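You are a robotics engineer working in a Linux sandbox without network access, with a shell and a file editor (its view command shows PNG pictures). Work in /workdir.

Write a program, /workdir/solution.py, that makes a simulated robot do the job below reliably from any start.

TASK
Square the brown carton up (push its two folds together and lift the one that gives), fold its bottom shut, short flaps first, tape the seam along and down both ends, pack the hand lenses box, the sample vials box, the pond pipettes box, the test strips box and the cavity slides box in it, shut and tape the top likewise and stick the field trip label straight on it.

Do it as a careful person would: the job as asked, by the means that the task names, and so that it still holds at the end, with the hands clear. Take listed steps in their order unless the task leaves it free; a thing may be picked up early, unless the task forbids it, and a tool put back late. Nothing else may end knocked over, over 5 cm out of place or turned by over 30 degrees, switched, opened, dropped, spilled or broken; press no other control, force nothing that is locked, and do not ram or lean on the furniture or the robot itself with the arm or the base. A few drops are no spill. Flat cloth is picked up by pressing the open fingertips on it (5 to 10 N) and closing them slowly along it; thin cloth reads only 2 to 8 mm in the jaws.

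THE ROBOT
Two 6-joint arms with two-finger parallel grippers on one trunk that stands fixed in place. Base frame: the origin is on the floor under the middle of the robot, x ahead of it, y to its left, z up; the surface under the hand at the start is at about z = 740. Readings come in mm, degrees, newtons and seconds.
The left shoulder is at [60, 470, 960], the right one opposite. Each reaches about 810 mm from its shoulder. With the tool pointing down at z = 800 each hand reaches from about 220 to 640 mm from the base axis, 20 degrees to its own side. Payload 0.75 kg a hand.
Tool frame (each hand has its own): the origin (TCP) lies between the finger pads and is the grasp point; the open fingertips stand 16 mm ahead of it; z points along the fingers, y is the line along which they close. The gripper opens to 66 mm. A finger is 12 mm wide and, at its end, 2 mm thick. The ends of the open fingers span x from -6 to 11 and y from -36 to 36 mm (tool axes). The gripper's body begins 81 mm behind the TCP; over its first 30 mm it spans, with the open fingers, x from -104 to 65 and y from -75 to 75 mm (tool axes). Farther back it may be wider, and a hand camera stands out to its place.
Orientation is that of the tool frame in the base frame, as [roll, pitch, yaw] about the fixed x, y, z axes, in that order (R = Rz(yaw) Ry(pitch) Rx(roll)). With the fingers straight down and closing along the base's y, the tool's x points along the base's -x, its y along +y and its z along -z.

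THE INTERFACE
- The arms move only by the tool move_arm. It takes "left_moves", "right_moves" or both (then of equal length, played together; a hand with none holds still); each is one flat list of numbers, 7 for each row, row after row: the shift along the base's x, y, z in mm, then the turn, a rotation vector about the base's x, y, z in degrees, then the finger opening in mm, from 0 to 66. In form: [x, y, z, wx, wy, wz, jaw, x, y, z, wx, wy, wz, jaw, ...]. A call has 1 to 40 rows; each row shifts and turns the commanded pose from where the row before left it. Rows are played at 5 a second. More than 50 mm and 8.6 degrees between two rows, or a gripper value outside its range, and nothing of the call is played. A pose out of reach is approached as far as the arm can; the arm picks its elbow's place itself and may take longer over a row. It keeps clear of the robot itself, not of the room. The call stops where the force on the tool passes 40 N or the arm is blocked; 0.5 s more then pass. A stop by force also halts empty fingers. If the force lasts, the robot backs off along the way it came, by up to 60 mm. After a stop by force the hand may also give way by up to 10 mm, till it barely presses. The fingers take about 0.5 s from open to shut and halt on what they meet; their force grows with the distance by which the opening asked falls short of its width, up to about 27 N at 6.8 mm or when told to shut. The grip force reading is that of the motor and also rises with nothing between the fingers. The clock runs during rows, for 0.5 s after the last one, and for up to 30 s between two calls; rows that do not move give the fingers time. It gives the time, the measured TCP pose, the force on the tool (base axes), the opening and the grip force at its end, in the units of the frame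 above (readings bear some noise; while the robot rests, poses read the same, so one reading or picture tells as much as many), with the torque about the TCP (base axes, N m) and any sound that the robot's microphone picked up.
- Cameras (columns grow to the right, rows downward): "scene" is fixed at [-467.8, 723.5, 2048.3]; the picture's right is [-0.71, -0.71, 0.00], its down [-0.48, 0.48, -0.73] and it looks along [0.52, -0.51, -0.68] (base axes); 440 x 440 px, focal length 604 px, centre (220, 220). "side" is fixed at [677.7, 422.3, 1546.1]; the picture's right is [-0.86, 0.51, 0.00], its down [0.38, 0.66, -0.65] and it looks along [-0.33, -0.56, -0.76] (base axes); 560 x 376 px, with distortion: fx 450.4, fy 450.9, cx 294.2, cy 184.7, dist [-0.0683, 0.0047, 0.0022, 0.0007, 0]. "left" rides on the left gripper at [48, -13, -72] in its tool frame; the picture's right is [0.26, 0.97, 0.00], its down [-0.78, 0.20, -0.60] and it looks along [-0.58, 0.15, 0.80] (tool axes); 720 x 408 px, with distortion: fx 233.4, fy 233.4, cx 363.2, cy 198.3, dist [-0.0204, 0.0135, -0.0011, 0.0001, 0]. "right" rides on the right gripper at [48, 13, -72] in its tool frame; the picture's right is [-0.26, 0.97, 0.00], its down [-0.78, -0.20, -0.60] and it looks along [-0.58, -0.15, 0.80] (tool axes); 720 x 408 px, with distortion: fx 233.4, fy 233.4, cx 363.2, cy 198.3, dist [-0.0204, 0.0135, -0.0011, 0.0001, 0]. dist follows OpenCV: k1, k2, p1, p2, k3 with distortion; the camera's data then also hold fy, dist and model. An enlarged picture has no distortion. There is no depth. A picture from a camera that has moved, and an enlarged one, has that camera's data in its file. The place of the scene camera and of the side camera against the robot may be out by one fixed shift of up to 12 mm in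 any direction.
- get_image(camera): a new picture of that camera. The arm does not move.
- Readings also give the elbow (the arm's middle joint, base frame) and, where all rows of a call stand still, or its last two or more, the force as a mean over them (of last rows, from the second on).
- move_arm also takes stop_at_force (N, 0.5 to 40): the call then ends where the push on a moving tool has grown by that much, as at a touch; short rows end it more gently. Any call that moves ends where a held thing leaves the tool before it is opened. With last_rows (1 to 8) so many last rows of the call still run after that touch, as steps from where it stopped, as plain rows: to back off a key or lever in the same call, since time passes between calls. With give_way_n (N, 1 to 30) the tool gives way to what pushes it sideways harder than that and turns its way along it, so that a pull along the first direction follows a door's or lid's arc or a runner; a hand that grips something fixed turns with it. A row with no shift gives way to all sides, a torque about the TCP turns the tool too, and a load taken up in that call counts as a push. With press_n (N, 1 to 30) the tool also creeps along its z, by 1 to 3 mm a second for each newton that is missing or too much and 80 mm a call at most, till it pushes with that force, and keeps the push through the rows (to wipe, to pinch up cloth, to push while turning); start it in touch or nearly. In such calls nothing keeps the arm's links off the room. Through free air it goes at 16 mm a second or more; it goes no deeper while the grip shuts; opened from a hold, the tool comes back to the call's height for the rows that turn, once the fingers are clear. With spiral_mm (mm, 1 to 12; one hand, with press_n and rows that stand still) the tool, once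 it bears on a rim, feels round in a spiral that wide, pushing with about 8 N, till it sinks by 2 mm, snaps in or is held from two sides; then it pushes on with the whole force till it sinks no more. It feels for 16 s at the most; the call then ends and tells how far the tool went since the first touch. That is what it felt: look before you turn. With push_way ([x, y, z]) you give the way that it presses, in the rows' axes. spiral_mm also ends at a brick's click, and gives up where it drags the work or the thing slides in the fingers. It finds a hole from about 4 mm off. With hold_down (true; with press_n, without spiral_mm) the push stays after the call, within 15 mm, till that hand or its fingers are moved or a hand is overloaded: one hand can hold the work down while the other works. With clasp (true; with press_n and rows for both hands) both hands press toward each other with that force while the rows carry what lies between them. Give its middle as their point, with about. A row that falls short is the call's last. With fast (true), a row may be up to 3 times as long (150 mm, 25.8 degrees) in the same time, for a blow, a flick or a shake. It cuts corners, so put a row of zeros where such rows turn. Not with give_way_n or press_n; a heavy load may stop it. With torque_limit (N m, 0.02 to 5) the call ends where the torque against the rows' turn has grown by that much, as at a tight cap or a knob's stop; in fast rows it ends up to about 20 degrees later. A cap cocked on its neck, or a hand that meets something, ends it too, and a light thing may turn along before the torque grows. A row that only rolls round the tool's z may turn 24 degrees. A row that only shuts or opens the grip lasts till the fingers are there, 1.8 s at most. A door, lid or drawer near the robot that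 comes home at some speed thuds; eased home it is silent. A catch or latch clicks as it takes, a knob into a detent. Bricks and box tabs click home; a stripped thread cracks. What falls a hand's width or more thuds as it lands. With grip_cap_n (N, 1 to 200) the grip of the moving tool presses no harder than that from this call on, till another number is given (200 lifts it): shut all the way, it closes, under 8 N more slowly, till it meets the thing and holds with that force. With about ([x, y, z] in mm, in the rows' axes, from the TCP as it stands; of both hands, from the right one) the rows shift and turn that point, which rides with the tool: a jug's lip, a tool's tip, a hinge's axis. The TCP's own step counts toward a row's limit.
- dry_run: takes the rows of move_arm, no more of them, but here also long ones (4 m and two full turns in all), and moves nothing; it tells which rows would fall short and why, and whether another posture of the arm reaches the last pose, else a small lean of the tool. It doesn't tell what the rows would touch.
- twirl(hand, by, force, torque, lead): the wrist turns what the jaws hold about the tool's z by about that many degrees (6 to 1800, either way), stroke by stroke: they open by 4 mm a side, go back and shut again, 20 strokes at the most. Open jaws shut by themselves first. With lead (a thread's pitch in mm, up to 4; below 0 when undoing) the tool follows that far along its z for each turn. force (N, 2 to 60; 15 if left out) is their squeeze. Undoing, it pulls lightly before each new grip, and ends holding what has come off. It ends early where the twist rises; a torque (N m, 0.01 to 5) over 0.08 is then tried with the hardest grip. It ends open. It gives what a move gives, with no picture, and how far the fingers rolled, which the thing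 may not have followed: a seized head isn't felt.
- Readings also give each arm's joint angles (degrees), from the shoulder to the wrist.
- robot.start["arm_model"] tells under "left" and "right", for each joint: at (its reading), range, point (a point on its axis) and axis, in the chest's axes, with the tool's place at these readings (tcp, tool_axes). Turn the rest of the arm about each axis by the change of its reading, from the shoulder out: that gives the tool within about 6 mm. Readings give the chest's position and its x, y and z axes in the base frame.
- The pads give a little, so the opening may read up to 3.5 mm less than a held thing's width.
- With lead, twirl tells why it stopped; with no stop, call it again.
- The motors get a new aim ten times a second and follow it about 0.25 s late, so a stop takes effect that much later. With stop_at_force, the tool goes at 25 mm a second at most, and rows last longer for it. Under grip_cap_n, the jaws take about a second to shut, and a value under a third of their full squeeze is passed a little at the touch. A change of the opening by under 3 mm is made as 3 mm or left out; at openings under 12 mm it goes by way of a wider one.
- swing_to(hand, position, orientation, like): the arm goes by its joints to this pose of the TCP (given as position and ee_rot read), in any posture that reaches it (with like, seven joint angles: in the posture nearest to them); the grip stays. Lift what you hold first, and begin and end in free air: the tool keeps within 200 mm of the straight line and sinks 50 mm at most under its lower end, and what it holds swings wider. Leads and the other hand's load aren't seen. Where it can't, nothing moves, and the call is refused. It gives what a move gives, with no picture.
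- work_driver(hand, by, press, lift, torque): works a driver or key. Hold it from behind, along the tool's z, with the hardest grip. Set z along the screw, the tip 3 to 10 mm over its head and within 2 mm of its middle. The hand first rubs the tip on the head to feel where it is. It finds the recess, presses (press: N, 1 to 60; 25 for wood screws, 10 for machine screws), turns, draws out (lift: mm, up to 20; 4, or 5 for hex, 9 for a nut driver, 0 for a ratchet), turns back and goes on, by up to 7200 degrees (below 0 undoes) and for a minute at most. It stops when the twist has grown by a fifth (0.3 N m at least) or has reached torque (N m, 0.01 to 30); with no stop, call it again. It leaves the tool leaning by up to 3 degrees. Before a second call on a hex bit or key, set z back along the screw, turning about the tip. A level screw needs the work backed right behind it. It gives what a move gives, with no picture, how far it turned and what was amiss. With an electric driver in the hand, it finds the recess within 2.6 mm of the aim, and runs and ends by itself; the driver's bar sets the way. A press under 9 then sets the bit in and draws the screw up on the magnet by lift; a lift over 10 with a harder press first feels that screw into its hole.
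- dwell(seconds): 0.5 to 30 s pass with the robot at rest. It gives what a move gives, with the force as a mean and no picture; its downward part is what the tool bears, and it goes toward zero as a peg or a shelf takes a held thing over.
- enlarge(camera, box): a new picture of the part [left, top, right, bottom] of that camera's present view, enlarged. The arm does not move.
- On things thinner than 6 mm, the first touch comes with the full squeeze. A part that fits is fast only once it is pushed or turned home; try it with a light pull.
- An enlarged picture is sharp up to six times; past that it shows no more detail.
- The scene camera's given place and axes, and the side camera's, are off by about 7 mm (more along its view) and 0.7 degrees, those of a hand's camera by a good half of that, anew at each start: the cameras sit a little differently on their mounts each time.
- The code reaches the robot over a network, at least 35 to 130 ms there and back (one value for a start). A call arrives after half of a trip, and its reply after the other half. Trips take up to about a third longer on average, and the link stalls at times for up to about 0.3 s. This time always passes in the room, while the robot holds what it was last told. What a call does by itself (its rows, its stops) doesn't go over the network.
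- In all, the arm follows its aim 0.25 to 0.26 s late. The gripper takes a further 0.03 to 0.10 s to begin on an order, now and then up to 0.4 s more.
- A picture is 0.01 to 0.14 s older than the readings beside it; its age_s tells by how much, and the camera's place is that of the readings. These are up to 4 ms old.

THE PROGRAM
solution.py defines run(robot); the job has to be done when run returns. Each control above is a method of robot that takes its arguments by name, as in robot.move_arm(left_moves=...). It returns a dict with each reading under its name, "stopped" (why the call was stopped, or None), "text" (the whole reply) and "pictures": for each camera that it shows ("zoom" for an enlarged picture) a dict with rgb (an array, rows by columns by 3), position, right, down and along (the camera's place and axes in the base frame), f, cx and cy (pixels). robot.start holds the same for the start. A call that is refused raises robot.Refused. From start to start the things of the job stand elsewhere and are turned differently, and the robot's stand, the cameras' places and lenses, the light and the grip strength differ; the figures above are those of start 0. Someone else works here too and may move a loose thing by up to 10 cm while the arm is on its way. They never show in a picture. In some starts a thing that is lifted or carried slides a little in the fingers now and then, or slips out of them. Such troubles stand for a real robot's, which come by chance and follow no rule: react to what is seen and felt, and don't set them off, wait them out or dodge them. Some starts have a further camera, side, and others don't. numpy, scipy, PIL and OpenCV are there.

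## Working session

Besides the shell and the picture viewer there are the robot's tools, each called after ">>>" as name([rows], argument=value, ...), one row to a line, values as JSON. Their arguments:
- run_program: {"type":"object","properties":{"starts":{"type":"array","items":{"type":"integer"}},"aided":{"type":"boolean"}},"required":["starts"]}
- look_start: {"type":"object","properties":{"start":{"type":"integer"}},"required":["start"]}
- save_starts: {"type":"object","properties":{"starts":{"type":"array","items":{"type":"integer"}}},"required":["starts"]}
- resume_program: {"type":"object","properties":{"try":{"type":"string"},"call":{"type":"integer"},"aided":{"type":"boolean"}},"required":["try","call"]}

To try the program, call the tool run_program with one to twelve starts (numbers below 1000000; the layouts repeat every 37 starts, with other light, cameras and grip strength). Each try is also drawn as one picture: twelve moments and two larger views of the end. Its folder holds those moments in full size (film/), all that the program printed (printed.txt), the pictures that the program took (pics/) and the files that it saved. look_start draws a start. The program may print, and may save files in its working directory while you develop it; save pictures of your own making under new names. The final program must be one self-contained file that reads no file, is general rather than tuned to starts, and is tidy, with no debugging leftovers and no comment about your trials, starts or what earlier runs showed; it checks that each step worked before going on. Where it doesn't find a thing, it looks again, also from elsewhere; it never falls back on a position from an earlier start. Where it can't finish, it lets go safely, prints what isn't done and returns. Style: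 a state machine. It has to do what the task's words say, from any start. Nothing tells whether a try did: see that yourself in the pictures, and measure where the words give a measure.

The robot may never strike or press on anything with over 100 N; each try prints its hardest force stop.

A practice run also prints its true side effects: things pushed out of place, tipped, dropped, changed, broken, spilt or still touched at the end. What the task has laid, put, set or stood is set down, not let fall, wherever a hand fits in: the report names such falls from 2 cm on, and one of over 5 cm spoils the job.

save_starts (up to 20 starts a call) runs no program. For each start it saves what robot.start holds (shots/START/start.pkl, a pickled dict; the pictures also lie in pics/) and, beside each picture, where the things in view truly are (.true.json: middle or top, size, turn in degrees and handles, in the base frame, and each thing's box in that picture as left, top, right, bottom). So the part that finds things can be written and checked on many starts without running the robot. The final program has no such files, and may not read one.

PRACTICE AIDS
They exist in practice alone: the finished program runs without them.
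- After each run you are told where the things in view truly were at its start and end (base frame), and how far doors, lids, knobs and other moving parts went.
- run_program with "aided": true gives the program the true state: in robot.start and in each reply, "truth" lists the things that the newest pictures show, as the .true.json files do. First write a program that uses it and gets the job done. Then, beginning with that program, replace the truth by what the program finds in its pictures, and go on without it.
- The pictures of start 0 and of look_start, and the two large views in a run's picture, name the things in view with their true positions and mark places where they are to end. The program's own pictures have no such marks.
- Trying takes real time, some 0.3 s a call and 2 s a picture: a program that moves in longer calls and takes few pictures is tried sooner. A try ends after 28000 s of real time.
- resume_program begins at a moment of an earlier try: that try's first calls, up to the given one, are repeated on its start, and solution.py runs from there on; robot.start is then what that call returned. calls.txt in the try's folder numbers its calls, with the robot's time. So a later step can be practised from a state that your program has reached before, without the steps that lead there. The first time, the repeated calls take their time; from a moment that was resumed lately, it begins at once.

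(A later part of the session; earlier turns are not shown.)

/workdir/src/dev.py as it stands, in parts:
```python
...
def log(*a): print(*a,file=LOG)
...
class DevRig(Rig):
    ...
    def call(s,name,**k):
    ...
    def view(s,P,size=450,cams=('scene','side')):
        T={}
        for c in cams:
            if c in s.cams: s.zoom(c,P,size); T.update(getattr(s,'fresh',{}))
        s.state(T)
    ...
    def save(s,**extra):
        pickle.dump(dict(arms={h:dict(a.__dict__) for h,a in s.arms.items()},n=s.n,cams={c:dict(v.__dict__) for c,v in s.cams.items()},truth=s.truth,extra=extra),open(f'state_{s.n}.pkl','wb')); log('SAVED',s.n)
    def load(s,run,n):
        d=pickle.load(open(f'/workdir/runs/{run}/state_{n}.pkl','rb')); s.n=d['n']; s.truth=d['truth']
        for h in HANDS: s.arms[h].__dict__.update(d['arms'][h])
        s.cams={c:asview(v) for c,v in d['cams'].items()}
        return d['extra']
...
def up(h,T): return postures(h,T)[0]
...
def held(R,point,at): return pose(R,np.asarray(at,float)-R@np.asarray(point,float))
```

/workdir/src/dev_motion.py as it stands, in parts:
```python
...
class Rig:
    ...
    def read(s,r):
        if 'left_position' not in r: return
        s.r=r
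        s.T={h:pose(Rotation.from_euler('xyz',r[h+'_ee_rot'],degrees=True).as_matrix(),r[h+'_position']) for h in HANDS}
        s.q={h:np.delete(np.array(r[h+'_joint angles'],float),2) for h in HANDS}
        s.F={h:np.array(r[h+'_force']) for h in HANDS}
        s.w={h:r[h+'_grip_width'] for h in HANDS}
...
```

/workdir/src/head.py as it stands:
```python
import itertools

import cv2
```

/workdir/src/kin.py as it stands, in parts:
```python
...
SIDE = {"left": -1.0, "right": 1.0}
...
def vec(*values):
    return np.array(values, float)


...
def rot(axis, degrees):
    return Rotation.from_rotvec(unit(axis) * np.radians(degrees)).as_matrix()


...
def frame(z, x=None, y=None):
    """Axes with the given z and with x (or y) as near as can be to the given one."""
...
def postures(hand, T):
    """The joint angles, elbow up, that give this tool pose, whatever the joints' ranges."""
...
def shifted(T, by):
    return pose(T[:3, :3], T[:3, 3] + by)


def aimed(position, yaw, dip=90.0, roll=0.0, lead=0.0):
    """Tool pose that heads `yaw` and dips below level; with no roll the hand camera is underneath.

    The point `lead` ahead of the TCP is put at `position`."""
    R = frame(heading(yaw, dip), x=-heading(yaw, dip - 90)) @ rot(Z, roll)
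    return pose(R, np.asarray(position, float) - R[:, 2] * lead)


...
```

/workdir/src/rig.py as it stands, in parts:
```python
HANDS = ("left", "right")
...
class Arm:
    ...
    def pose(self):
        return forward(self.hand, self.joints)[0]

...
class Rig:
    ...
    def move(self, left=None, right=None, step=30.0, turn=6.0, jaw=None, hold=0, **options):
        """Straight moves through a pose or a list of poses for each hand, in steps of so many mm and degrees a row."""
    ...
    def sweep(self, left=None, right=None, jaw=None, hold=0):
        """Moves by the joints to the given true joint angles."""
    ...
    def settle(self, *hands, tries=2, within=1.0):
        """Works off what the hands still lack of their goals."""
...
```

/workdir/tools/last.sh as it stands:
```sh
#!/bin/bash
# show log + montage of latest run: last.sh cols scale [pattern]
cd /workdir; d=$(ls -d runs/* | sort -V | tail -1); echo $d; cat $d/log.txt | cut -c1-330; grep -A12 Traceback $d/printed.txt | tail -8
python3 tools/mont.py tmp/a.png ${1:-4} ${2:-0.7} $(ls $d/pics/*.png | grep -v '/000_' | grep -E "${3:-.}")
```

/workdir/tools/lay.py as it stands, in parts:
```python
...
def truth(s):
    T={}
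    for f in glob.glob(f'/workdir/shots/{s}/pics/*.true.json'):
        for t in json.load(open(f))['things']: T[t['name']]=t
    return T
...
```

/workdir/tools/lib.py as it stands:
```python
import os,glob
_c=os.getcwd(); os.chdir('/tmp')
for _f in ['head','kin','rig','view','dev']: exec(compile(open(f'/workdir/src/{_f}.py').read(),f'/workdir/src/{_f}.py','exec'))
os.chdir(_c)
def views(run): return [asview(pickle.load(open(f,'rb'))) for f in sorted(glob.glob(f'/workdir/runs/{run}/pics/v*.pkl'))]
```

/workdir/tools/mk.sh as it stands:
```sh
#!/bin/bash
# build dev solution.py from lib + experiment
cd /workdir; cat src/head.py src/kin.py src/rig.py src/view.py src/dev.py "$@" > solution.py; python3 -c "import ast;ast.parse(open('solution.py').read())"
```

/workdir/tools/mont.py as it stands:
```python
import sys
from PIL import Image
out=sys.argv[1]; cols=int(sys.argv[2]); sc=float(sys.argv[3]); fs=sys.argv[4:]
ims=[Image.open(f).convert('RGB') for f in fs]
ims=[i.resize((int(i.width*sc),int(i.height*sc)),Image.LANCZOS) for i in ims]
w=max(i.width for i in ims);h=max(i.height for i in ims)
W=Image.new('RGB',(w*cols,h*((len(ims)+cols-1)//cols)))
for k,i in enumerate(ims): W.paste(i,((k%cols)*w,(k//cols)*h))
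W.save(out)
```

>>> resume_program(try="027_start8", call=49, aided=true)

```text
start 8: the program ran to its end; ended at 91 s after 14 calls; force stops 0; side effects: none; picture: runs/031_start8/film.png
truly, at the start (base frame, mm): brown carton middle [390.0, -133.0, 743.0], turned -90.0 degrees; hand lenses box middle [283.0, 62.0, 756.0], turned -134.0 degrees; brown carton inside top [350.0, -133.0, 815.0], turned -90.0 degrees; sample vials box middle [438.0, 75.0, 757.0], turned 179.0 degrees; pond pipettes box middle [421.0, 240.0, 754.0], turned -88.0 degrees; test strips box middle [286.0, 250.0, 753.0], turned -109.0 degrees; cavity slides box middle [590.0, 115.0, 751.0], turned 120.0 degrees; field trip label middle [598.0, -108.0, 815.0], turned -90.0 degrees; brown carton back wall middle [390.0, -273.0, 752.0], turned to 178.0 degrees (shut 90.0, open 0.0); brown carton back top flap middle [471.0, -273.0, 752.0], turned to 0.0 degrees (shut 90.0, open 0.0); brown carton front top flap middle [471.0, -133.0, 743.0], turned to 0.0 degrees (shut 90.0, open 0.0); brown carton left wall middle [390.0, -98.0, 750.0], turned to 2.0 degrees (shut 90.0, open 0.0); brown carton back bottom flap middle [309.0, -273.0, 752.0], turned to 0.0 degrees (shut 90.0, open 0.0); brown carton left top flap middle [467.0, -98.0, 750.0], turned to 0.0 degrees (shut 90.0, open 0.0); brown carton front bottom flap middle [309.0, -133.0, 743.0], turned to 0.0 degrees (shut 90.0, open 0.0); brown carton left bottom flap middle [313.0, -98.0, 750.0], turned to 0.0 degrees (shut 90.0, open 0.0)
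truly, at the end (base frame, mm): brown carton middle [397.0, -143.0, 743.0], turned -90.0 degrees; hand lenses box middle [283.0, 62.0, 756.0], turned -134.0 degrees; sample vials box middle [438.0, 75.0, 757.0], turned 179.0 degrees; pond pipettes box middle [421.0, 240.0, 754.0], turned -88.0 degrees; test strips box middle [286.0, 250.0, 753.0], turned -109.0 degrees; cavity slides box middle [590.0, 115.0, 751.0], turned 120.0 degrees; field trip label middle [598.0, -108.0, 815.0], turned -90.0 degrees; brown carton back wall middle [397.0, -161.0, 886.0], turned to 97.7 degrees (shut 90.0, open 0.0); brown carton back bottom flap middle [315.0, -161.0, 886.0], turned to 0.0 degrees (shut 90.0, open 0.0); brown carton right wall middle [396.0, -259.0, 814.0], turned to 82.3 degrees (shut 90.0, open 0.0); brown carton right bottom flap middle [319.0, -259.0, 814.0], turned to -0.0 degrees (shut 90.0, open 0.0); brown carton left wall middle [397.0, -45.0, 815.0], turned to 82.3 degrees (shut 90.0, open 0.0); brown carton left bottom flap middle [320.0, -45.0, 815.0], turned to 0.0 degrees (shut 90.0, open 0.0); brown carton back top flap middle [478.0, -162.0, 886.0], turned to 0.0 degrees (shut 90.0, open 0.0); brown carton right top flap middle [474.0, -259.0, 814.0], turned to -0.0 degrees (shut 90.0, open 0.0); brown carton left top flap middle [475.0, -46.0, 815.0], turned to 0.0 degrees (shut 90.0, open 0.0)
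truly, parts that move: brown carton back wall turns from 90 (shut) to 0 (open) degrees: 178 at the start, 45 to 178 on the way, 97.7 at the end; brown carton back top flap turns from 90 (shut) to 0 (open) degrees: 0 at the start, 0 to 0 on the way, 0 at the end; brown carton front top flap turns from 90 (shut) to 0 (open) degrees: 0 at the start, 0 to 0 on the way, 0 at the end; brown carton left wall turns from 90 (shut) to 0 (open) degrees: 2 at the start, 2 to 135 on the way, 82.3 at the end; brown carton back bottom flap turns from 90 (shut) to 0 (open) degrees: 0 at the start, 0 to 0 on the way, 0 at the end; brown carton left top flap turns from 90 (shut) to 0 (open) degrees: 0 at the start, 0 to 0 on the way, 0 at the end; brown carton front bottom flap turns from 90 (shut) to 0 (open) degrees: 0 at the start, 0 to 0.1 on the way, 0.1 at the end; brown carton left bottom flap turns from 90 (shut) to 0 (open) degrees: 0 at the start, 0 to 0 on the way, 0 at the end
```

```bash
cd /workdir && tools/last.sh 4 0.55
```

```text
runs/031_start8
tip [ 374.2 -252.8  887.1] goal [ 365.  -234.9  887.5]
50 t77 r p[ 373.  -234.2  918.9] e[ 3.8 -4.5  0.4] F[-9. -8. 12.] w65.8 
51 t79 l p[368.3 111.5 868.7] e[-1.2  1.1 -2.7] F[ 7. -6. -5.] w0.0 
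52 t80 r p[ 363.9 -188.7  913.1] e[3.  2.1 3.1] F[-4. -1.  7.] w65.5 
   TRUTH {'brown carton': ([399.0, -139.0, 743.0], -89.0, 0)} Bb=0 Bt=0 Bw=73 Lb=0 Lt=0 Lw=107 Rb=-0 Rt=-0 Rw=107
54 t82 r p[ 360.5 -148.2  886.7] e[-0.3  0.7 -0.5] F[-5. -3.  4.] w65.5 
   TRUTH {'brown carton': ([396.0, -149.0, 743.0], -89.0, 0)} Bb=0 Bt=0 Bw=49 Fb=0 Lb=0 Lw=131 Rb=-0 Rt=-0 Rw=131
56 t84 r p[ 370.2 -124.7  879.6] e[ 9.4  0.1 18.2] F[ -8. -10.  24.] w64.7 
   TRUTH {'brown carton': ([406.0, -133.0, 743.0], -90.0, 0)} Bb=0 Bt=0 Bw=45 Fb=0 Lb=0 Lw=135 Rb=-0 Rw=135
SAVED 57
58 t86 r p[ 360.5 -169.6  904.8] e[-0.3  0.5  0.4] F[ 7.  6. -2.] w65.8 
   TRUTH {'brown carton': ([397.0, -143.0, 743.0], -90.0, 0)} Bb=0 Bt=0 Bw=63 Fb=0 Lb=0 Lw=117 Rb=-0 Rt=-0 Rw=117
60 t89 r p[ 368.  -229.6  917.3] e[ 0.5 -2.  -1.5] F[ 7.  3. -3.] w66.1 
   TRUTH {'brown carton': ([397.0, -143.0, 743.0], -90.0, 0)} Bb=0 Bt=0 Bw=88 Lb=0 Lt=0 Lw=92 Rb=-0 Rt=-0 Rw=92
62 t91 r p[ 367.4 -289.9  975.8] e[-0.1 -2.3 -2.9] F[ 1.  2. -5.] w66.1 
   TRUTH {'brown carton': ([397.0, -143.0, 743.0], -90.0, 0)} Bb=0 Bt=0 Bw=98 Lb=0 Lt=0 Lw=82 Rb=-0 Rt=-0 Rw=82
SAVED 63
```

View /workdir/tmp/a.png

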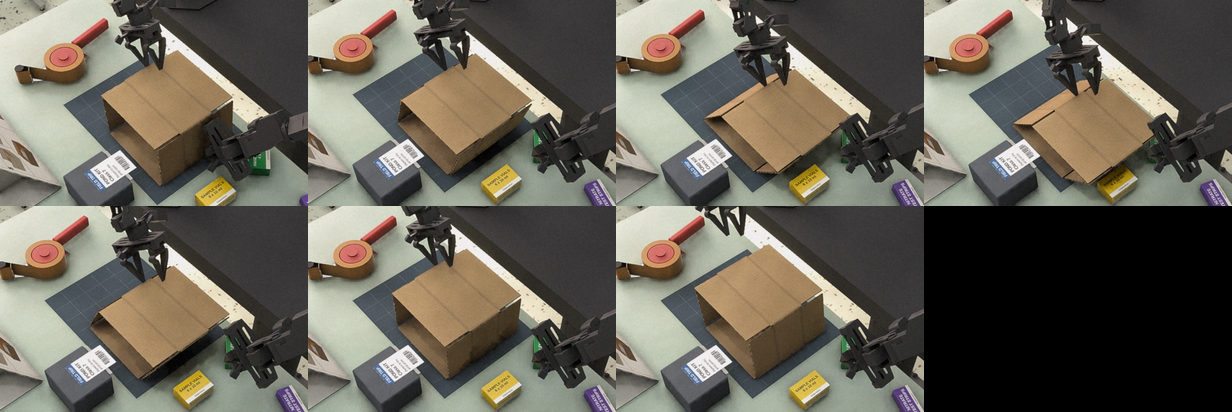

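```bash
cd /workdir
cat > exp/clasp.py <<'EOF'
def clasp_pose(h,C,centre,line,pitch,squeeze):
    """C carton pose; centre (v,w); line: tool y in carton axes; pitch about the line"""
    s=SIDE[h]; z=vec(-s,0,0); R=rot(line,pitch)@frame(z,y=vec(*line))
    return C@held(R,vec(5,0,15.5),vec(s*(109-squeeze),*centre))
EOF
cat > tmp/t.py <<'EOF'
exec(open('/workdir/tools/lib.py').read()); exec(open('/workdir/exp/clasp.py').read())
for cx,cy in((397,-150),(330,-130)):
 for h,line in(('left',(0,-1,0)),('right',(0,1,0))):
  for a,p,z in((0,25,815),(30,20,900),(60,10,900),(90,0,856)):
    C=pose(rot(Y,a)@rot(Z,-90),(cx,cy,z)); T=clasp_pose(h,C,(-10,15),line,-p,0)
    print(h,a,T[:3,3],T[:3,2].round(2),T[:3,0].round(2),[q.round() for q in postures(h,T)])
EOF
python3 tmp/t.py
```

```text
left 0 [387.  -24.8 832. ] [ 0.  -0.9 -0.4] [ 0.  -0.4  0.9] [array([ 44.,  43.,  94., 105.,  43.,  46.]), array([  44.,   43.,   94.,  -75.,  -43., -134.])]
left 30 [396.1 -24.7 918.5] [-0.2 -0.9 -0.3] [ 0.5 -0.3  0.8] [array([40., 40., 86., 92., 56., 90.]), array([ 40.,  40.,  86., -88., -56., -90.])]
left 60 [403.1 -24.9 915. ] [-0.1 -1.  -0.1] [ 0.8 -0.2  0.5] [array([ 39.,  45.,  87., 107.,  65., 106.]), array([ 39.,  45.,  87., -73., -65., -74.])]
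left 90 [407.  -25.5 866. ] [ 0. -1. -0.] [1. 0. 0.] [array([ 40.,  51.,  91., 124.,  66., 121.]), array([ 40.,  51.,  91., -56., -66., -59.])]
right 0 [ 387.  -275.2  832. ] [-0.   0.9 -0.4] [-0.   0.4  0.9] [array([  2.,  30., 125.,  81.,  66.,  27.]), array([   2.,   30.,  125.,  -99.,  -66., -153.])]
right 30 [ 396.1 -275.3  918.5] [-0.2  0.9 -0.3] [0.5 0.3 0.8] [array([  1.,  24., 116.,  72.,  83.,  71.]), array([   1.,   24.,  116., -108.,  -83., -109.])]
right 60 [ 403.1 -275.1  915. ] [-0.1  1.  -0.1] [0.8 0.2 0.5] [array([ -0.,  32., 115.,  80.,  91.,  93.]), array([  -0.,   32.,  115., -100.,  -91.,  -87.])]
right 90 [ 407.  -274.5  866. ] [-0.  1.  0.] [1. 0. 0.] [array([ -1.,  41., 118.,  89.,  90., 110.]), array([ -1.,  41., 118., -91., -90., -70.])]
left 0 [320.   -4.8 832. ] [ 0.  -0.9 -0.4] [ 0.  -0.4  0.9] [array([ 48.,  36., 110., 119.,  43.,  32.]), array([  48.,   36.,  110.,  -61.,  -43., -148.])]
left 30 [329.1  -4.7 918.5] [-0.2 -0.9 -0.3] [ 0.5 -0.3  0.8] [array([ 43.,  31., 104., 101.,  55.,  79.]), array([  43.,   31.,  104.,  -79.,  -55., -101.])]
left 60 [336.1  -4.9 915. ] [-0.1 -1.  -0.1] [ 0.8 -0.2  0.5] [array([ 42.,  36., 105., 114.,  66.,  95.]), array([ 42.,  36., 105., -66., -66., -85.])]
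left 90 [340.   -5.5 866. ] [ 0. -1. -0.] [1. 0. 0.] [array([ 45.,  45., 108., 131.,  71., 111.]), array([ 45.,  45., 108., -49., -71., -69.])]
right 0 [ 320.  -255.2  832. ] [-0.   0.9 -0.4] [-0.   0.4  0.9] [array([  7.,  25., 139.,  90.,  64.,  17.]), array([   7.,   25.,  139.,  -90.,  -64., -163.])]
right 30 [ 329.1 -255.3  918.5] [-0.2  0.9 -0.3] [0.5 0.3 0.8] [array([  5.,  17., 131.,  76.,  78.,  65.]), array([   5.,   17.,  131., -104.,  -78., -115.])]
right 60 [ 336.1 -255.1  915. ] [-0.1  1.  -0.1] [0.8 0.2 0.5] [array([  3.,  25., 130.,  83.,  88.,  85.]), array([  3.,  25., 130., -97., -88., -95.])]
right 90 [ 340.  -254.5  866. ] [-0.  1.  0.] [1. 0. 0.] [array([  3.,  38., 133.,  93.,  89., 100.]), array([  3.,  38., 133., -87., -89., -80.])]
```

```bash
cd /workdir && cat > exp/e20.py <<'EOF'
def run(robot):
    g=DevRig(robot); g.load('031_start8',63)
    C0=pose(rot(Z,-90),(397,-152,815)); lines={'left':(0,-1,0),'right':(0,1,0)}
    def both(C,p,sq,dz=0): return {h:shifted(clasp_pose(h,C,(-8,15),lines[h],-p,sq),dz*Z) for h in HANDS}
    pre=both(C0,25,-40,90)
    g.move(left=shifted(g.left.goal,60*Z))
    g.sweep(**{h:up(h,pre[h]) for h in HANDS},jaw={'left':50,'right':50})
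    g.move(**both(C0,25,-12),hold=1); g.settle(*HANDS); g.view(C0[:3,3],560,('side',))
    g.move(**both(C0,25,12),step=6,hold=1); g.view(C0[:3,3],560,('side',))
    def C(a,z,x=397): return pose(rot(Y,a)@rot(Z,-90),(x,-152,z))
    def path(L): return {h:[both(c,p,12)[h] for c,p in L] for h in HANDS}
    g.move(**path([(C(0,850),25),(C(15,885,380),22),(C(30,900,365),20)]),step=15,hold=1); g.view(C0[:3,3]+60*Z,560,('side',))
    g.move(**path([(C(60,900,350),10),(C(90,880,340),0)]),step=15,hold=1); g.view(C0[:3,3]+60*Z,560,('side',))
    g.move(**path([(C(90,856,340),0)]),step=6,hold=1); g.view(C0[:3,3]+60*Z,560,('side',))
    g.move(**both(C(90,856,340),0,-10),step=6); g.move(**both(C(90,856,340),0,-50,20),hold=1); g.view(C0[:3,3]+60*Z,560)
    for k,t in g.truth.items(): log(k,{a:b for a,b in t.items() if a in('centre','yaw','tilt','now','pivot','axis')})
    g.save()
EOF
tools/mk.sh exp/clasp.py exp/e20.py
```

```text
(no output)
```

>>> resume_program(try="031_start8", call=63, aided=true)

```text
start 8: the program ran to its end; ended at 116 s after 19 calls; force stops 0; side effects: none; picture: runs/032_start8/film.png
truly, at the start (base frame, mm): brown carton middle [390.0, -133.0, 743.0], turned -90.0 degrees; hand lenses box middle [283.0, 62.0, 756.0], turned -134.0 degrees; brown carton inside top [350.0, -133.0, 815.0], turned -90.0 degrees; sample vials box middle [438.0, 75.0, 757.0], turned 179.0 degrees; pond pipettes box middle [421.0, 240.0, 754.0], turned -88.0 degrees; test strips box middle [286.0, 250.0, 753.0], turned -109.0 degrees; cavity slides box middle [590.0, 115.0, 751.0], turned 120.0 degrees; field trip label middle [598.0, -108.0, 815.0], turned -90.0 degrees; brown carton back wall middle [390.0, -273.0, 752.0], turned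 to 178.0 degrees (shut 90.0, open 0.0); brown carton back top flap middle [471.0, -273.0, 752.0], turned to 0.0 degrees (shut 90.0, open 0.0); brown carton front top flap middle [471.0, -133.0, 743.0], turned to 0.0 degrees (shut 90.0, open 0.0); brown carton left wall middle [390.0, -98.0, 750.0], turned to 2.0 degrees (shut 90.0, open 0.0); brown carton back bottom flap middle [309.0, -273.0, 752.0], turned to 0.0 degrees (shut 90.0, open 0.0); brown carton left top flap middle [467.0, -98.0, 750.0], turned to 0.0 degrees (shut 90.0, open 0.0); brown carton front bottom flap middle [309.0, -133.0, 743.0], turned to 0.0 degrees (shut 90.0, open 0.0); brown carton left bottom flap middle [313.0, -98.0, 750.0], turned to 0.0 degrees (shut 90.0, open 0.0)
truly, at the end (base frame, mm): brown carton middle [373.0, -40.0, 743.0], turned -93.0 degrees; hand lenses box middle [269.0, 98.0, 756.0], turned -165.0 degrees; sample vials box middle [441.0, 91.0, 757.0], turned 176.0 degrees; pond pipettes box middle [421.0, 240.0, 754.0], turned -88.0 degrees; test strips box middle [286.0, 250.0, 753.0], turned -109.0 degrees; cavity slides box middle [590.0, 115.0, 751.0], turned 120.0 degrees; field trip label middle [598.0, -108.0, 815.0], turned -90.0 degrees; brown carton left wall middle [375.0, 24.0, 802.0], turned to 52.4 degrees (shut 90.0, open 0.0); brown carton left bottom flap middle [298.0, 27.0, 802.0], turned to 0.8 degrees (shut 90.0, open 0.0); brown carton left top flap middle [453.0, 20.0, 802.0], turned to 0.0 degrees (shut 90.0, open 0.0); brown carton back wall middle [369.0, -125.0, 858.0], turned to 127.6 degrees (shut 90.0, open 0.0); brown carton right wall middle [366.0, -189.0, 800.0], turned to 52.4 degrees (shut 90.0, open 0.0); brown carton back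 bottom flap middle [288.0, -122.0, 858.0], turned to 0.0 degrees (shut 90.0, open 0.0); brown carton front bottom flap middle [291.0, -36.0, 743.0], turned to 0.1 degrees (shut 90.0, open 0.0); brown carton right bottom flap middle [289.0, -186.0, 799.0], turned to -0.0 degrees (shut 90.0, open 0.0); brown carton right top flap middle [443.0, -192.0, 799.0], turned to -0.0 degrees (shut 90.0, open 0.0)
truly, parts that move: brown carton back wall turns from 90 (shut) to 0 (open) degrees: 178 at the start, 45 to 178 on the way, 127.6 at the end; brown carton back top flap turns from 90 (shut) to 0 (open) degrees: 0 at the start, 0 to 0 on the way, 0 at the end; brown carton front top flap turns from 90 (shut) to 0 (open) degrees: 0 at the start, 0 to 0 on the way, 0 at the end; brown carton left wall turns from 90 (shut) to 0 (open) degrees: 2 at the start, 2 to 135 on the way, 52.4 at the end; brown carton back bottom flap turns from 90 (shut) to 0 (open) degrees: 0 at the start, 0 to 0 on the way, 0 at the end; brown carton left top flap turns from 90 (shut) to 0 (open) degrees: 0 at the start, 0 to 0 on the way, 0 at the end; brown carton front bottom flap turns from 90 (shut) to 0 (open) degrees: 0 at the start, 0 to 0.1 on the way, 0.1 at the end; brown carton left bottom flap turns from 90 (shut) to 0 (open) degrees: 0 at the start, 0 to 0.8 on the way, 0.8 at the end
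```

```bash
cd /workdir && tools/last.sh 4 0.55
```

```text
runs/032_start8
64 t92 l p[367.4 111.8 929. ] e[-2.1  1.4 -2.3] F[-0. -0. -5.] w0.0 
65 t100 l p[384.9  17.8 918.8] e[-4.1  4.6 -3.2] F[-5.  5.  2.] w49.8 r p[ 386.1 -315.7  920.7] e[-2.9  1.5 -1.3] F[0. 1. 3.] w50.1 
66 t101 l p[388.2  14.7 917.7] e[-0.8  1.6 -4.3] F[-4.  4.  2.] w49.8 r p[ 389.  -317.8  919. ] e[-0.  -0.7 -3. ] F[-2.  0.  3.] w50.1 
67 t103 l p[388.5 -14.2 829. ] e[-0.5  0.6 -3. ] F[-6.  6.  3.] w49.8 r p[ 389.1 -290.1  827.6] e[ 0.1 -0.9 -4.4] F[-4. -2.  5.] w50.1 
68 t104 l p[388.  -14.7 828.3] e[-1.   0.1 -3.7] F[-5.  5.  3.] w49.8 r p[ 388.5 -289.6  827.4] e[-0.5 -0.4 -4.6] F[-3.  1. -4.] w50.1 
69 t104 l p[388.8 -15.4 829.4] e[-0.2 -0.5 -2.6] F[-5.  4.  1.] w49.8 r p[ 387.9 -288.8  829.1] e[-1.1  0.3 -2.9] F[-1. -0. -6.] w50.1 
   TRUTH {'brown carton': ([397.0, -143.0, 743.0], -90.0, 0)} Bb=0 Bt=0 Bw=98 Lb=0 Lt=0 Lw=82 Rb=-0 Rt=-0 Rw=82
71 t106 l p[391.3 -34.7 827.9] e[ 2.3  4.2 -4.1] F[-6.  8.  4.] w49.8 r p[ 391.7 -268.2  829.5] e[ 2.7 -3.1 -2.5] F[-2. -2. -2.] w50.1 
   TRUTH {'brown carton': ([396.0, -134.0, 768.0], -90.0, 14)} Bb=0 Bw=120 Fb=0 Lb=0 Lt=0 Lw=60 Rb=-0 Rt=-0 Rw=60
73 t109 l p[365.5 -38.3 913.8] e[-0.3  0.5 -3.7] F[ 2. -2. -5.] w49.8 r p[ 364.9 -265.4  916. ] e[-0.9 -0.1 -1.6] F[-1.  1. -4.] w50.1 
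   TRUTH {'brown carton': ([384.0, -96.0, 743.0], -95.0, 0)} Bb=0 Bt=0 Bw=109 Lb=0 Lt=0 Lw=71 Rb=-0 Rt=-0 Rw=71
75 t112 l p[351.3 -38.2 885.1] e[ 1.3  1.3 -2.9] F[ 2. -3.  2.] w49.6 r p[ 350.9 -267.1  885.9] e[ 0.9 -2.6 -2.1] F[ 2. -1.  3.] w49.8 
   TRUTH {'brown carton': ([372.0, -62.0, 743.0], -93.0, 0)} Bb=0 Bt=0 Bw=130 Lb=1 Lt=0 Lw=50 Rb=-0 Rt=-0 Rw=50
77 t114 l p[350.  -38.7 861.3] e[-0.   0.8 -2.7] F[-4.  5.  5.] w49.8 r p[ 352.4 -267.4  861.8] e[ 2.4 -2.9 -2.2] F[-5. -3.  6.] w49.8 
   TRUTH {'brown carton': ([372.0, -40.0, 743.0], -92.0, 0)} Bb=0 Bw=144 Fb=0 Lb=1 Lt=0 Lw=36 Rb=-0 Rw=36
79 t115 l p[349.8 -16.9 860.5] e[-0.2  0.6 -3.5] F[ 5. -6. -8.] w49.8 r p[ 350.  -286.5  860.2] e[ 0.  -0.  -3.8] F[-3.  0.  3.] w50.1 
80 t116 l p[349.6  23.2 881.1] e[-0.4  0.7 -2.9] F[ 5. -5. -8.] w49.8 r p[ 351.4 -328.2  881.2] e[ 1.4 -1.7 -2.8] F[ 3.  1. -8.] w50.1 
   TRUTH {'brown carton': ([373.0, -40.0, 743.0], -93.0, 0)} Bb=0 Bw=128 Fb=0 Lb=1 Lt=0 Lw=52 Rb=-0 Rt=-0 Rw=52
brown carton {'centre': [373.0, -40.0, 743.0], 'yaw': -93.0, 'tilt': 0}
hand lenses box {'centre': [269.0, 98.0, 756.0], 'yaw': -165.0, 'tilt': 0}
inside {'yaw': -93.0}
sample vials box {'centre': [441.0, 91.0, 757.0], 'yaw': 176.0, 'tilt': 0}
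pond pipettes box {'centre': [421.0, 240.0, 754.0], 'yaw': -88.0, 'tilt': 0}
test strips box {'centre': [286.0, 250.0, 753.0], 'yaw': -109.0, 'tilt': 0}
cavity slides box {'centre': [590.0, 115.0, 751.0], 'yaw': 120.0, 'tilt': 0}
field trip label {'centre': [598.0, -108.0, 815.0], 'yaw': -90.0, 'tilt': 0}
back wall {'centre': [369.0, -125.0, 858.0], 'axis': [-1.0, 0.04, 0.0], 'pivot': [364.0, -230.0, 856.0], 'now': 127.6}
back top flap {'centre': [448.0, -157.0, 853.0], 'axis': [0.05, 1.0, 0.0], 'pivot': [412.0, -155.0, 854.0], 'now': 0.0}
front top flap {'centre': [475.0, -134.0, 743.0], 'axis': [0.0, -1.0, 0.0], 'pivot': [440.0, -134.0, 743.0], 'now': 0.0}
left wall {'centre': [375.0, 24.0, 802.0], 'axis': [-1.0, 0.04, 0.0], 'pivot': [373.0, -20.0, 856.0], 'now': 52.4}
back bottom flap {'centre': [288.0, -122.0, 858.0], 'axis': [-0.04, -1.0, 0.0], 'pivot': [323.0, -123.0, 858.0], 'now': 0.0}
left top flap {'centre': [453.0, 20.0, 802.0], 'axis': [0.03, 0.61, -0.79], 'pivot': [417.0, 22.0, 802.0], 'now': 0.0}
front bottom flap {'centre': [291.0, -36.0, 743.0], 'axis': [0.04, 1.0, 0.0], 'pivot': [327.0, -38.0, 743.0], 'now': 0.1}
left bottom flap {'centre': [298.0, 27.0, 802.0], 'axis': [-0.03, -0.61, 0.79], 'pivot': [334.0, 26.0, 802.0], 'now': 0.8}
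red tape gun {'centre': [439.0, -519.0, 769.0], 'yaw': 10.0, 'tilt': 0}
right wall {'centre': [366.0, -189.0, 800.0], 'axis': [-1.0, 0.04, 0.0], 'pivot': [368.0, -145.0, 745.0], 'now': 52.4}
right top flap {'centre': [443.0, -192.0, 799.0], 'axis': [-0.03, -0.61, 0.79], 'pivot': [408.0, -191.0, 799.0], 'now': -0.0}
right bottom flap {'centre': [289.0, -186.0, 799.0], 'axis': [0.03, 0.61, -0.79], 'pivot': [324.0, -187.0, 799.0], 'now': -0.0}
label feeder {'centre': [631.0, -108.0, 777.0], 'yaw': -90.0, 'tilt': 0}
carton leaflet {'centre': [789.0, -398.0, 873.0], 'yaw': -90.0, 'tilt': 0}
SAVED 82
```

View /workdir/tmp/a.png

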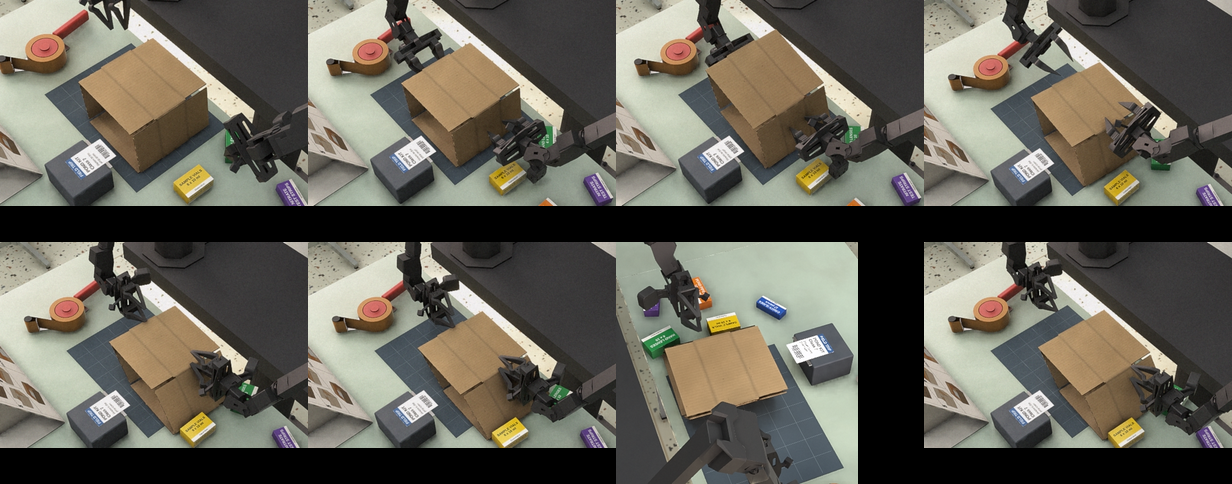

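```bash
cd /workdir && cat > exp/e21.py <<'EOF'
def run(robot):
    g=DevRig(robot); g.load('031_start8',63); g.quiet=True
    C0=pose(rot(Z,-90),(397,-154,815)); lines={'left':(0,-1,0),'right':(0,1,0)}
    def both(C,p,sq,dz=0): return {h:shifted(clasp_pose(h,C,(-8,15),lines[h],-p,sq),dz*Z) for h in HANDS}
    pre=both(C0,25,-40,90)
    g.move(left=shifted(g.left.goal,60*Z))
    g.sweep(**{h:up(h,pre[h]) for h in HANDS},jaw={'left':50,'right':50})
    g.move(**both(C0,25,-12),hold=1); g.settle(*HANDS); g.save(); g.quiet=False
    for sq in (-4,0,3,6,9,12):
        g.move(**both(C0,25,sq),step=3); g.view(C0[:3,3],400,('side',))
        if sq in(3,6): g.call('dwell',seconds=3); g.view(C0[:3,3],400,('side',))
EOF
tools/mk.sh exp/clasp.py exp/e21.py
```

```text
(no output)
```

>>> resume_program(try="031_start8", call=63, aided=true)

```text
start 8: the program ran to its end; ended at 118 s after 22 calls; force stops 0; side effects: pond box right is still touched; pond box left is still touched; picture: runs/033_start8/film.png
truly, at the start (base frame, mm): brown carton middle [390.0, -133.0, 743.0], turned -90.0 degrees; hand lenses box middle [283.0, 62.0, 756.0], turned -134.0 degrees; brown carton inside top [350.0, -133.0, 815.0], turned -90.0 degrees; sample vials box middle [438.0, 75.0, 757.0], turned 179.0 degrees; pond pipettes box middle [421.0, 240.0, 754.0], turned -88.0 degrees; test strips box middle [286.0, 250.0, 753.0], turned -109.0 degrees; cavity slides box middle [590.0, 115.0, 751.0], turned 120.0 degrees; field trip label middle [598.0, -108.0, 815.0], turned -90.0 degrees; brown carton back wall middle [390.0, -273.0, 752.0], turned to 178.0 degrees (shut 90.0, open 0.0); brown carton back top flap middle [471.0, -273.0, 752.0], turned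 to 0.0 degrees (shut 90.0, open 0.0); brown carton front top flap middle [471.0, -133.0, 743.0], turned to 0.0 degrees (shut 90.0, open 0.0); brown carton left wall middle [390.0, -98.0, 750.0], turned to 2.0 degrees (shut 90.0, open 0.0); brown carton back bottom flap middle [309.0, -273.0, 752.0], turned to 0.0 degrees (shut 90.0, open 0.0); brown carton left top flap middle [467.0, -98.0, 750.0], turned to 0.0 degrees (shut 90.0, open 0.0); brown carton front bottom flap middle [309.0, -133.0, 743.0], turned to 0.0 degrees (shut 90.0, open 0.0); brown carton left bottom flap middle [313.0, -98.0, 750.0], turned to 0.0 degrees (shut 90.0, open 0.0)
truly, at the end (base frame, mm): brown carton middle [397.0, -136.0, 769.0], turned -90.0 degrees; hand lenses box middle [283.0, 62.0, 756.0], turned -134.0 degrees; sample vials box middle [438.0, 74.0, 757.0], turned 179.0 degrees; pond pipettes box middle [421.0, 240.0, 754.0], turned -88.0 degrees; test strips box middle [286.0, 250.0, 753.0], turned -109.0 degrees; cavity slides box middle [590.0, 115.0, 751.0], turned 120.0 degrees; field trip label middle [598.0, -108.0, 815.0], turned -90.0 degrees; brown carton left wall middle [397.0, -52.0, 813.0], turned to 59.5 degrees (shut 90.0, open 0.0); brown carton right wall middle [396.0, -259.0, 864.0], turned to 59.5 degrees (shut 90.0, open 0.0); brown carton left bottom flap middle [320.0, -52.0, 813.0], turned to 0.0 degrees (shut 90.0, open 0.0); brown carton right bottom flap middle [319.0, -259.0, 863.0], turned to -0.0 degrees (shut 90.0, open 0.0); brown carton left top flap middle [475.0, -52.0, 813.0], turned to 0.0 degrees (shut 90.0, open 0.0); brown carton right top flap middle [474.0, -259.0, 863.0], turned to -0.0 degrees (shut 90.0, open 0.0); brown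 carton back wall middle [397.0, -174.0, 907.0], turned to 120.5 degrees (shut 90.0, open 0.0); brown carton front bottom flap middle [315.0, -136.0, 769.0], turned to 0.1 degrees (shut 90.0, open 0.0); brown carton back bottom flap middle [315.0, -174.0, 907.0], turned to 0.0 degrees (shut 90.0, open 0.0)
truly, parts that move: brown carton back wall turns from 90 (shut) to 0 (open) degrees: 178 at the start, 97.7 to 178 on the way, 120.5 at the end; brown carton back top flap turns from 90 (shut) to 0 (open) degrees: 0 at the start, 0 to 0 on the way, 0 at the end; brown carton front top flap turns from 90 (shut) to 0 (open) degrees: 0 at the start, 0 to 0 on the way, 0 at the end; brown carton left wall turns from 90 (shut) to 0 (open) degrees: 2 at the start, 2 to 82.3 on the way, 59.5 at the end; brown carton back bottom flap turns from 90 (shut) to 0 (open) degrees: 0 at the start, 0 to 0 on the way, 0 at the end; brown carton left top flap turns from 90 (shut) to 0 (open) degrees: 0 at the start, 0 to 0 on the way, 0 at the end; brown carton front bottom flap turns from 90 (shut) to 0 (open) degrees: 0 at the start, 0 to 0.1 on the way, 0.1 at the end; brown carton left bottom flap turns from 90 (shut) to 0 (open) degrees: 0 at the start, 0 to 0 on the way, 0 at the end
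```

```bash
cd /workdir && tools/last.sh 4 0.55
```

```text
runs/033_start8
SAVED 69
70 t106 l p[388.8 -23.3 827.8] e[-0.2  1.6 -4.2] F[-5.  6.  3.] w49.8 r p[ 391.1 -284.2  829.3] e[ 2.1 -1.  -2.7] F[ 3. -1. -6.] w50.1 
   TRUTH {'brown carton': ([397.0, -143.0, 743.0], -90.0, 0)} Bb=0 Bt=0 Bw=98 Lb=0 Lt=0 Lw=82 Rb=-0 Rt=-0 Rw=82
72 t107 l p[389.  -26.7 827.7] e[ 0.   2.1 -4.3] F[-6.  7.  4.] w49.8 r p[ 391.3 -280.8  829.3] e[ 2.3 -1.6 -2.7] F[ 5. -2. -6.] w50.1 
   TRUTH {'brown carton': ([397.0, -142.0, 743.0], -90.0, 0)} Bb=0 Bt=0 Bw=98 Lb=0 Lt=0 Lw=82 Rb=-0 Rt=-0 Rw=82
74 t108 l p[392.5 -26.9 826.9] e[ 3.5  5.  -5.1] F[-5.  8.  4.] w49.8 r p[ 392.9 -280.9  828.8] e[ 3.9 -4.7 -3.2] F[ 3. -4. -7.] w50.1 
   TRUTH {'brown carton': ([397.0, -142.0, 743.0], -90.0, 0)} Bb=0 Bt=0 Bw=98 Lb=0 Lt=0 Lw=82 Rb=-0 Rt=-0 Rw=82
   TRUTH {'brown carton': ([397.0, -142.0, 744.0], -90.0, 1)} Bb=0 Bt=0 Bw=98 Lb=0 Lt=0 Lw=82 Rb=-0 Rt=-0 Rw=82
78 t112 l p[394.2 -28.9 827.5] e[ 5.2  5.9 -4.5] F[-6.  9.  4.] w49.8 r p[ 392.8 -277.7  829.8] e[ 3.8 -4.5 -2.2] F[ 2. -3. -5.] w50.1 
   TRUTH {'brown carton': ([396.0, -140.0, 756.0], -91.0, 7)} Bb=0 Bw=108 Fb=0 Lb=0 Lt=0 Lw=72 Rb=-0 Rt=-0 Rw=72
   TRUTH {'brown carton': ([396.0, -139.0, 758.0], -91.0, 8)} Bb=0 Bw=110 Fb=0 Lb=0 Lt=0 Lw=70 Rb=-0 Rt=-0 Rw=70
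82 t117 l p[391.1 -34.2 828.8] e[ 2.1  3.7 -3.2] F[-6.  8.  4.] w49.8 r p[ 392.1 -273.5  830.7] e[ 3.1 -3.3 -1.3] F[ 1. -3. -4.] w50.1 
   TRUTH {'brown carton': ([397.0, -138.0, 765.0], -90.0, 12)} Bb=0 Bw=116 Fb=0 Lb=0 Lt=0 Lw=64 Rb=-0 Rt=-0 Rw=64
84 t118 l p[391.  -37.4 828.9] e[ 2.   3.5 -3.1] F[-6.  8.  4.] w49.8 r p[ 392.  -270.7  830.9] e[ 3.  -3.6 -1.1] F[-0. -2. -2.] w50.1 
   TRUTH {'brown carton': ([397.0, -136.0, 769.0], -90.0, 14)} Bb=0 Bw=120 Fb=0 Lb=0 Lt=0 Lw=60 Rb=-0 Rt=-0 Rw=60
```

View /workdir/tmp/a.png

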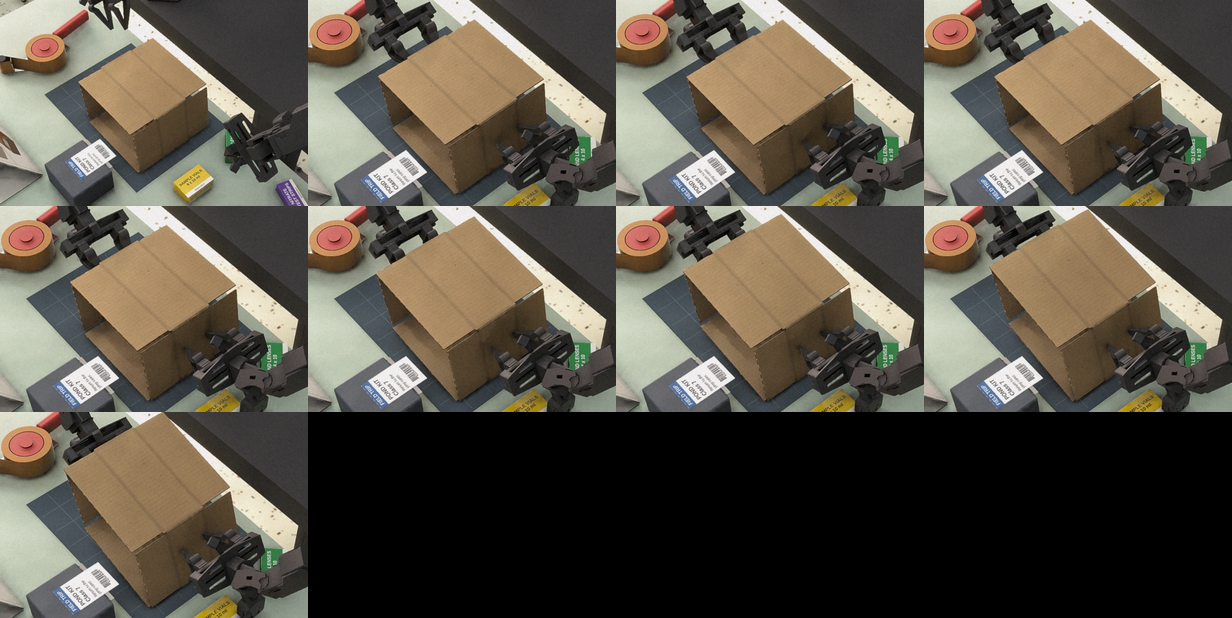

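```bash
cd /workdir && cat > exp/e22.py <<'EOF'
def run(robot):
    g=DevRig(robot); g.load('031_start8',63)
    P=vec(397,-154,815)
    def T(x,y,z,dip): return aimed((x,y,z),90,dip,0,15.5)
    g.sweep(right=up('right',T(397,-245,950,88)),jaw={'right':0})
    g.move(right=T(397,-245,897,88),hold=1); g.settle('right')
    for z in (892,889,886): g.move(right=T(397,-245,z,88),step=3)
    g.view(P,400,('side',))
    g.move(right=T(397,-225,886,88),step=5); g.view(P,400,('side',))
    g.move(right=T(397,-245,886,88),step=5); g.view(P,400,('side',))
    g.move(right=T(372,-245,886,88),step=5); g.view(P,400,('side',))
    g.move(right=T(372,-245,920,88),step=5); g.view(P,400,('side',))
EOF
tools/mk.sh exp/clasp.py exp/e22.py
```

```text
(no output)
```

>>> resume_program(try="031_start8", call=63, aided=true)

```text
start 8: the program ran to its end; ended at 112 s after 17 calls; force stops 0; side effects: none; picture: runs/034_start8/film.png
truly, at the start (base frame, mm): brown carton middle [390.0, -133.0, 743.0], turned -90.0 degrees; hand lenses box middle [283.0, 62.0, 756.0], turned -134.0 degrees; brown carton inside top [350.0, -133.0, 815.0], turned -90.0 degrees; sample vials box middle [438.0, 75.0, 757.0], turned 179.0 degrees; pond pipettes box middle [421.0, 240.0, 754.0], turned -88.0 degrees; test strips box middle [286.0, 250.0, 753.0], turned -109.0 degrees; cavity slides box middle [590.0, 115.0, 751.0], turned 120.0 degrees; field trip label middle [598.0, -108.0, 815.0], turned -90.0 degrees; brown carton back wall middle [390.0, -273.0, 752.0], turned to 178.0 degrees (shut 90.0, open 0.0); brown carton back top flap middle [471.0, -273.0, 752.0], turned to 0.0 degrees (shut 90.0, open 0.0); brown carton front top flap middle [471.0, -133.0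, 743.0], turned to 0.0 degrees (shut 90.0, open 0.0); brown carton left wall middle [390.0, -98.0, 750.0], turned to 2.0 degrees (shut 90.0, open 0.0); brown carton back bottom flap middle [309.0, -273.0, 752.0], turned to 0.0 degrees (shut 90.0, open 0.0); brown carton left top flap middle [467.0, -98.0, 750.0], turned to 0.0 degrees (shut 90.0, open 0.0); brown carton front bottom flap middle [309.0, -133.0, 743.0], turned to 0.0 degrees (shut 90.0, open 0.0); brown carton left bottom flap middle [313.0, -98.0, 750.0], turned to 0.0 degrees (shut 90.0, open 0.0)
truly, at the end (base frame, mm): brown carton middle [381.0, -131.0, 743.0], turned -93.0 degrees; hand lenses box middle [283.0, 62.0, 756.0], turned -134.0 degrees; sample vials box middle [438.0, 75.0, 757.0], turned 179.0 degrees; pond pipettes box middle [421.0, 240.0, 754.0], turned -88.0 degrees; test strips box middle [286.0, 250.0, 753.0], turned -109.0 degrees; cavity slides box middle [590.0, 115.0, 751.0], turned 120.0 degrees; field trip label middle [598.0, -108.0, 815.0], turned -90.0 degrees; brown carton back wall middle [379.0, -163.0, 883.0], turned to 103.5 degrees (shut 90.0, open 0.0); brown carton right wall middle [374.0, -254.0, 813.0], turned to 76.5 degrees (shut 90.0, open 0.0); brown carton back bottom flap middle [298.0, -159.0, 883.0], turned to 0.0 degrees (shut 90.0, open 0.0); brown carton back top flap middle [461.0, -168.0, 883.0], turned to 0.0 degrees (shut 90.0, open 0.0); brown carton right bottom flap middle [297.0, -249.0, 813.0], turned to -0.0 degrees (shut 90.0, open 0.0); brown carton right top flap middle [452.0, -258.0, 813.0], turned to -0.0 degrees (shut 90.0, open 0.0); brown carton left wall middle [386.0, -40.0, 814.0], turned to 76.5 degrees (shut 90.0,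 open 0.0); brown carton left bottom flap middle [309.0, -36.0, 814.0], turned to 0.0 degrees (shut 90.0, open 0.0); brown carton left top flap middle [464.0, -45.0, 814.0], turned to 0.0 degrees (shut 90.0, open 0.0)
truly, parts that move: brown carton back wall turns from 90 (shut) to 0 (open) degrees: 178 at the start, 88.5 to 178 on the way, 103.5 at the end; brown carton back top flap turns from 90 (shut) to 0 (open) degrees: 0 at the start, 0 to 0 on the way, 0 at the end; brown carton front top flap turns from 90 (shut) to 0 (open) degrees: 0 at the start, 0 to 0 on the way, 0 at the end; brown carton left wall turns from 90 (shut) to 0 (open) degrees: 2 at the start, 2 to 91.5 on the way, 76.5 at the end; brown carton back bottom flap turns from 90 (shut) to 0 (open) degrees: 0 at the start, 0 to 0 on the way, 0 at the end; brown carton left top flap turns from 90 (shut) to 0 (open) degrees: 0 at the start, 0 to 0 on the way, 0 at the end; brown carton front bottom flap turns from 90 (shut) to 0 (open) degrees: 0 at the start, 0 to 0 on the way, 0 at the end; brown carton left bottom flap turns from 90 (shut) to 0 (open) degrees: 0 at the start, 0 to 0 on the way, 0 at the end
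```

```bash
cd /workdir && tools/last.sh 6 0.45
```

```text
runs/034_start8
64 t99 r p[ 394.2 -250.1  961.5] e[-2.8 -4.5 -4. ] F[-8. -4. -2.] w0.0 
65 t100 r p[ 396.9 -247.2  962.4] e[-0.1 -1.6 -3. ] F[-7. -5. -2.] w0.0 
66 t102 r p[ 396.6 -246.8  909.2] e[-0.4 -1.3 -3.3] F[1. 1. 4.] w0.0 
67 t102 r p[ 395.9 -245.9  909.1] e[-1.1 -0.4 -3.4] F[-4. -3.  0.] w0.0 
68 t103 r p[ 396.3 -245.7  910.5] e[-0.7 -0.2 -2. ] F[ 1.  0. -1.] w0.0 
69 t104 r p[ 397.  -245.7  905.2] e[-0.  -0.1 -2.3] F[-4. -1.  5.] w0.0 
70 t105 r p[ 397.2 -245.6  905.2] e[ 0.2 -0.   0.7] F[-0. -1. 13.] w0.0 
71 t106 r p[ 397.6 -244.3  905.2] e[0.6 1.3 3.7] F[-1.  0. 18.] w0.0 
   TRUTH {'brown carton': ([397.0, -143.0, 743.0], -90.0, 0)} Bb=0 Bt=0 Bw=97 Lb=0 Lt=0 Lw=83 Rb=-0 Rt=-0 Rw=83
73 t107 r p[ 397.6 -223.3  906.4] e[0.6 2.3 4.9] F[-7. -4.  9.] w0.0 
   TRUTH {'brown carton': ([397.0, -143.0, 743.0], -90.0, 0)} Bb=0 Bt=0 Bw=88 Lb=0 Lt=0 Lw=92 Rb=-0 Rt=-0 Rw=92
75 t108 r p[ 397.6 -244.3  905.3] e[0.6 1.3 3.8] F[6. 4. 6.] w0.0 
   TRUTH {'brown carton': ([397.0, -143.0, 743.0], -90.0, 0)} Bb=0 Bt=0 Bw=97 Lb=0 Lt=0 Lw=83 Rb=-0 Rt=-0 Rw=83
77 t110 r p[ 374.9 -247.2  902.8] e[ 2.9 -1.7  1.3] F[8. 4. 1.] w0.0 
   TRUTH {'brown carton': ([381.0, -131.0, 743.0], -93.0, 0)} Bb=0 Bt=0 Bw=103 Lb=0 Lt=0 Lw=77 Rb=-0 Rt=-0 Rw=77
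79 t112 r p[ 372.5 -246.3  933. ] e[ 0.5 -0.8 -2.4] F[ 1.  0. -6.] w0.0 
   TRUTH {'brown carton': ([381.0, -131.0, 743.0], -93.0, 0)} Bb=0 Bt=0 Bw=104 Lb=0 Lt=0 Lw=76 Rb=-0 Rt=-0 Rw=76
```

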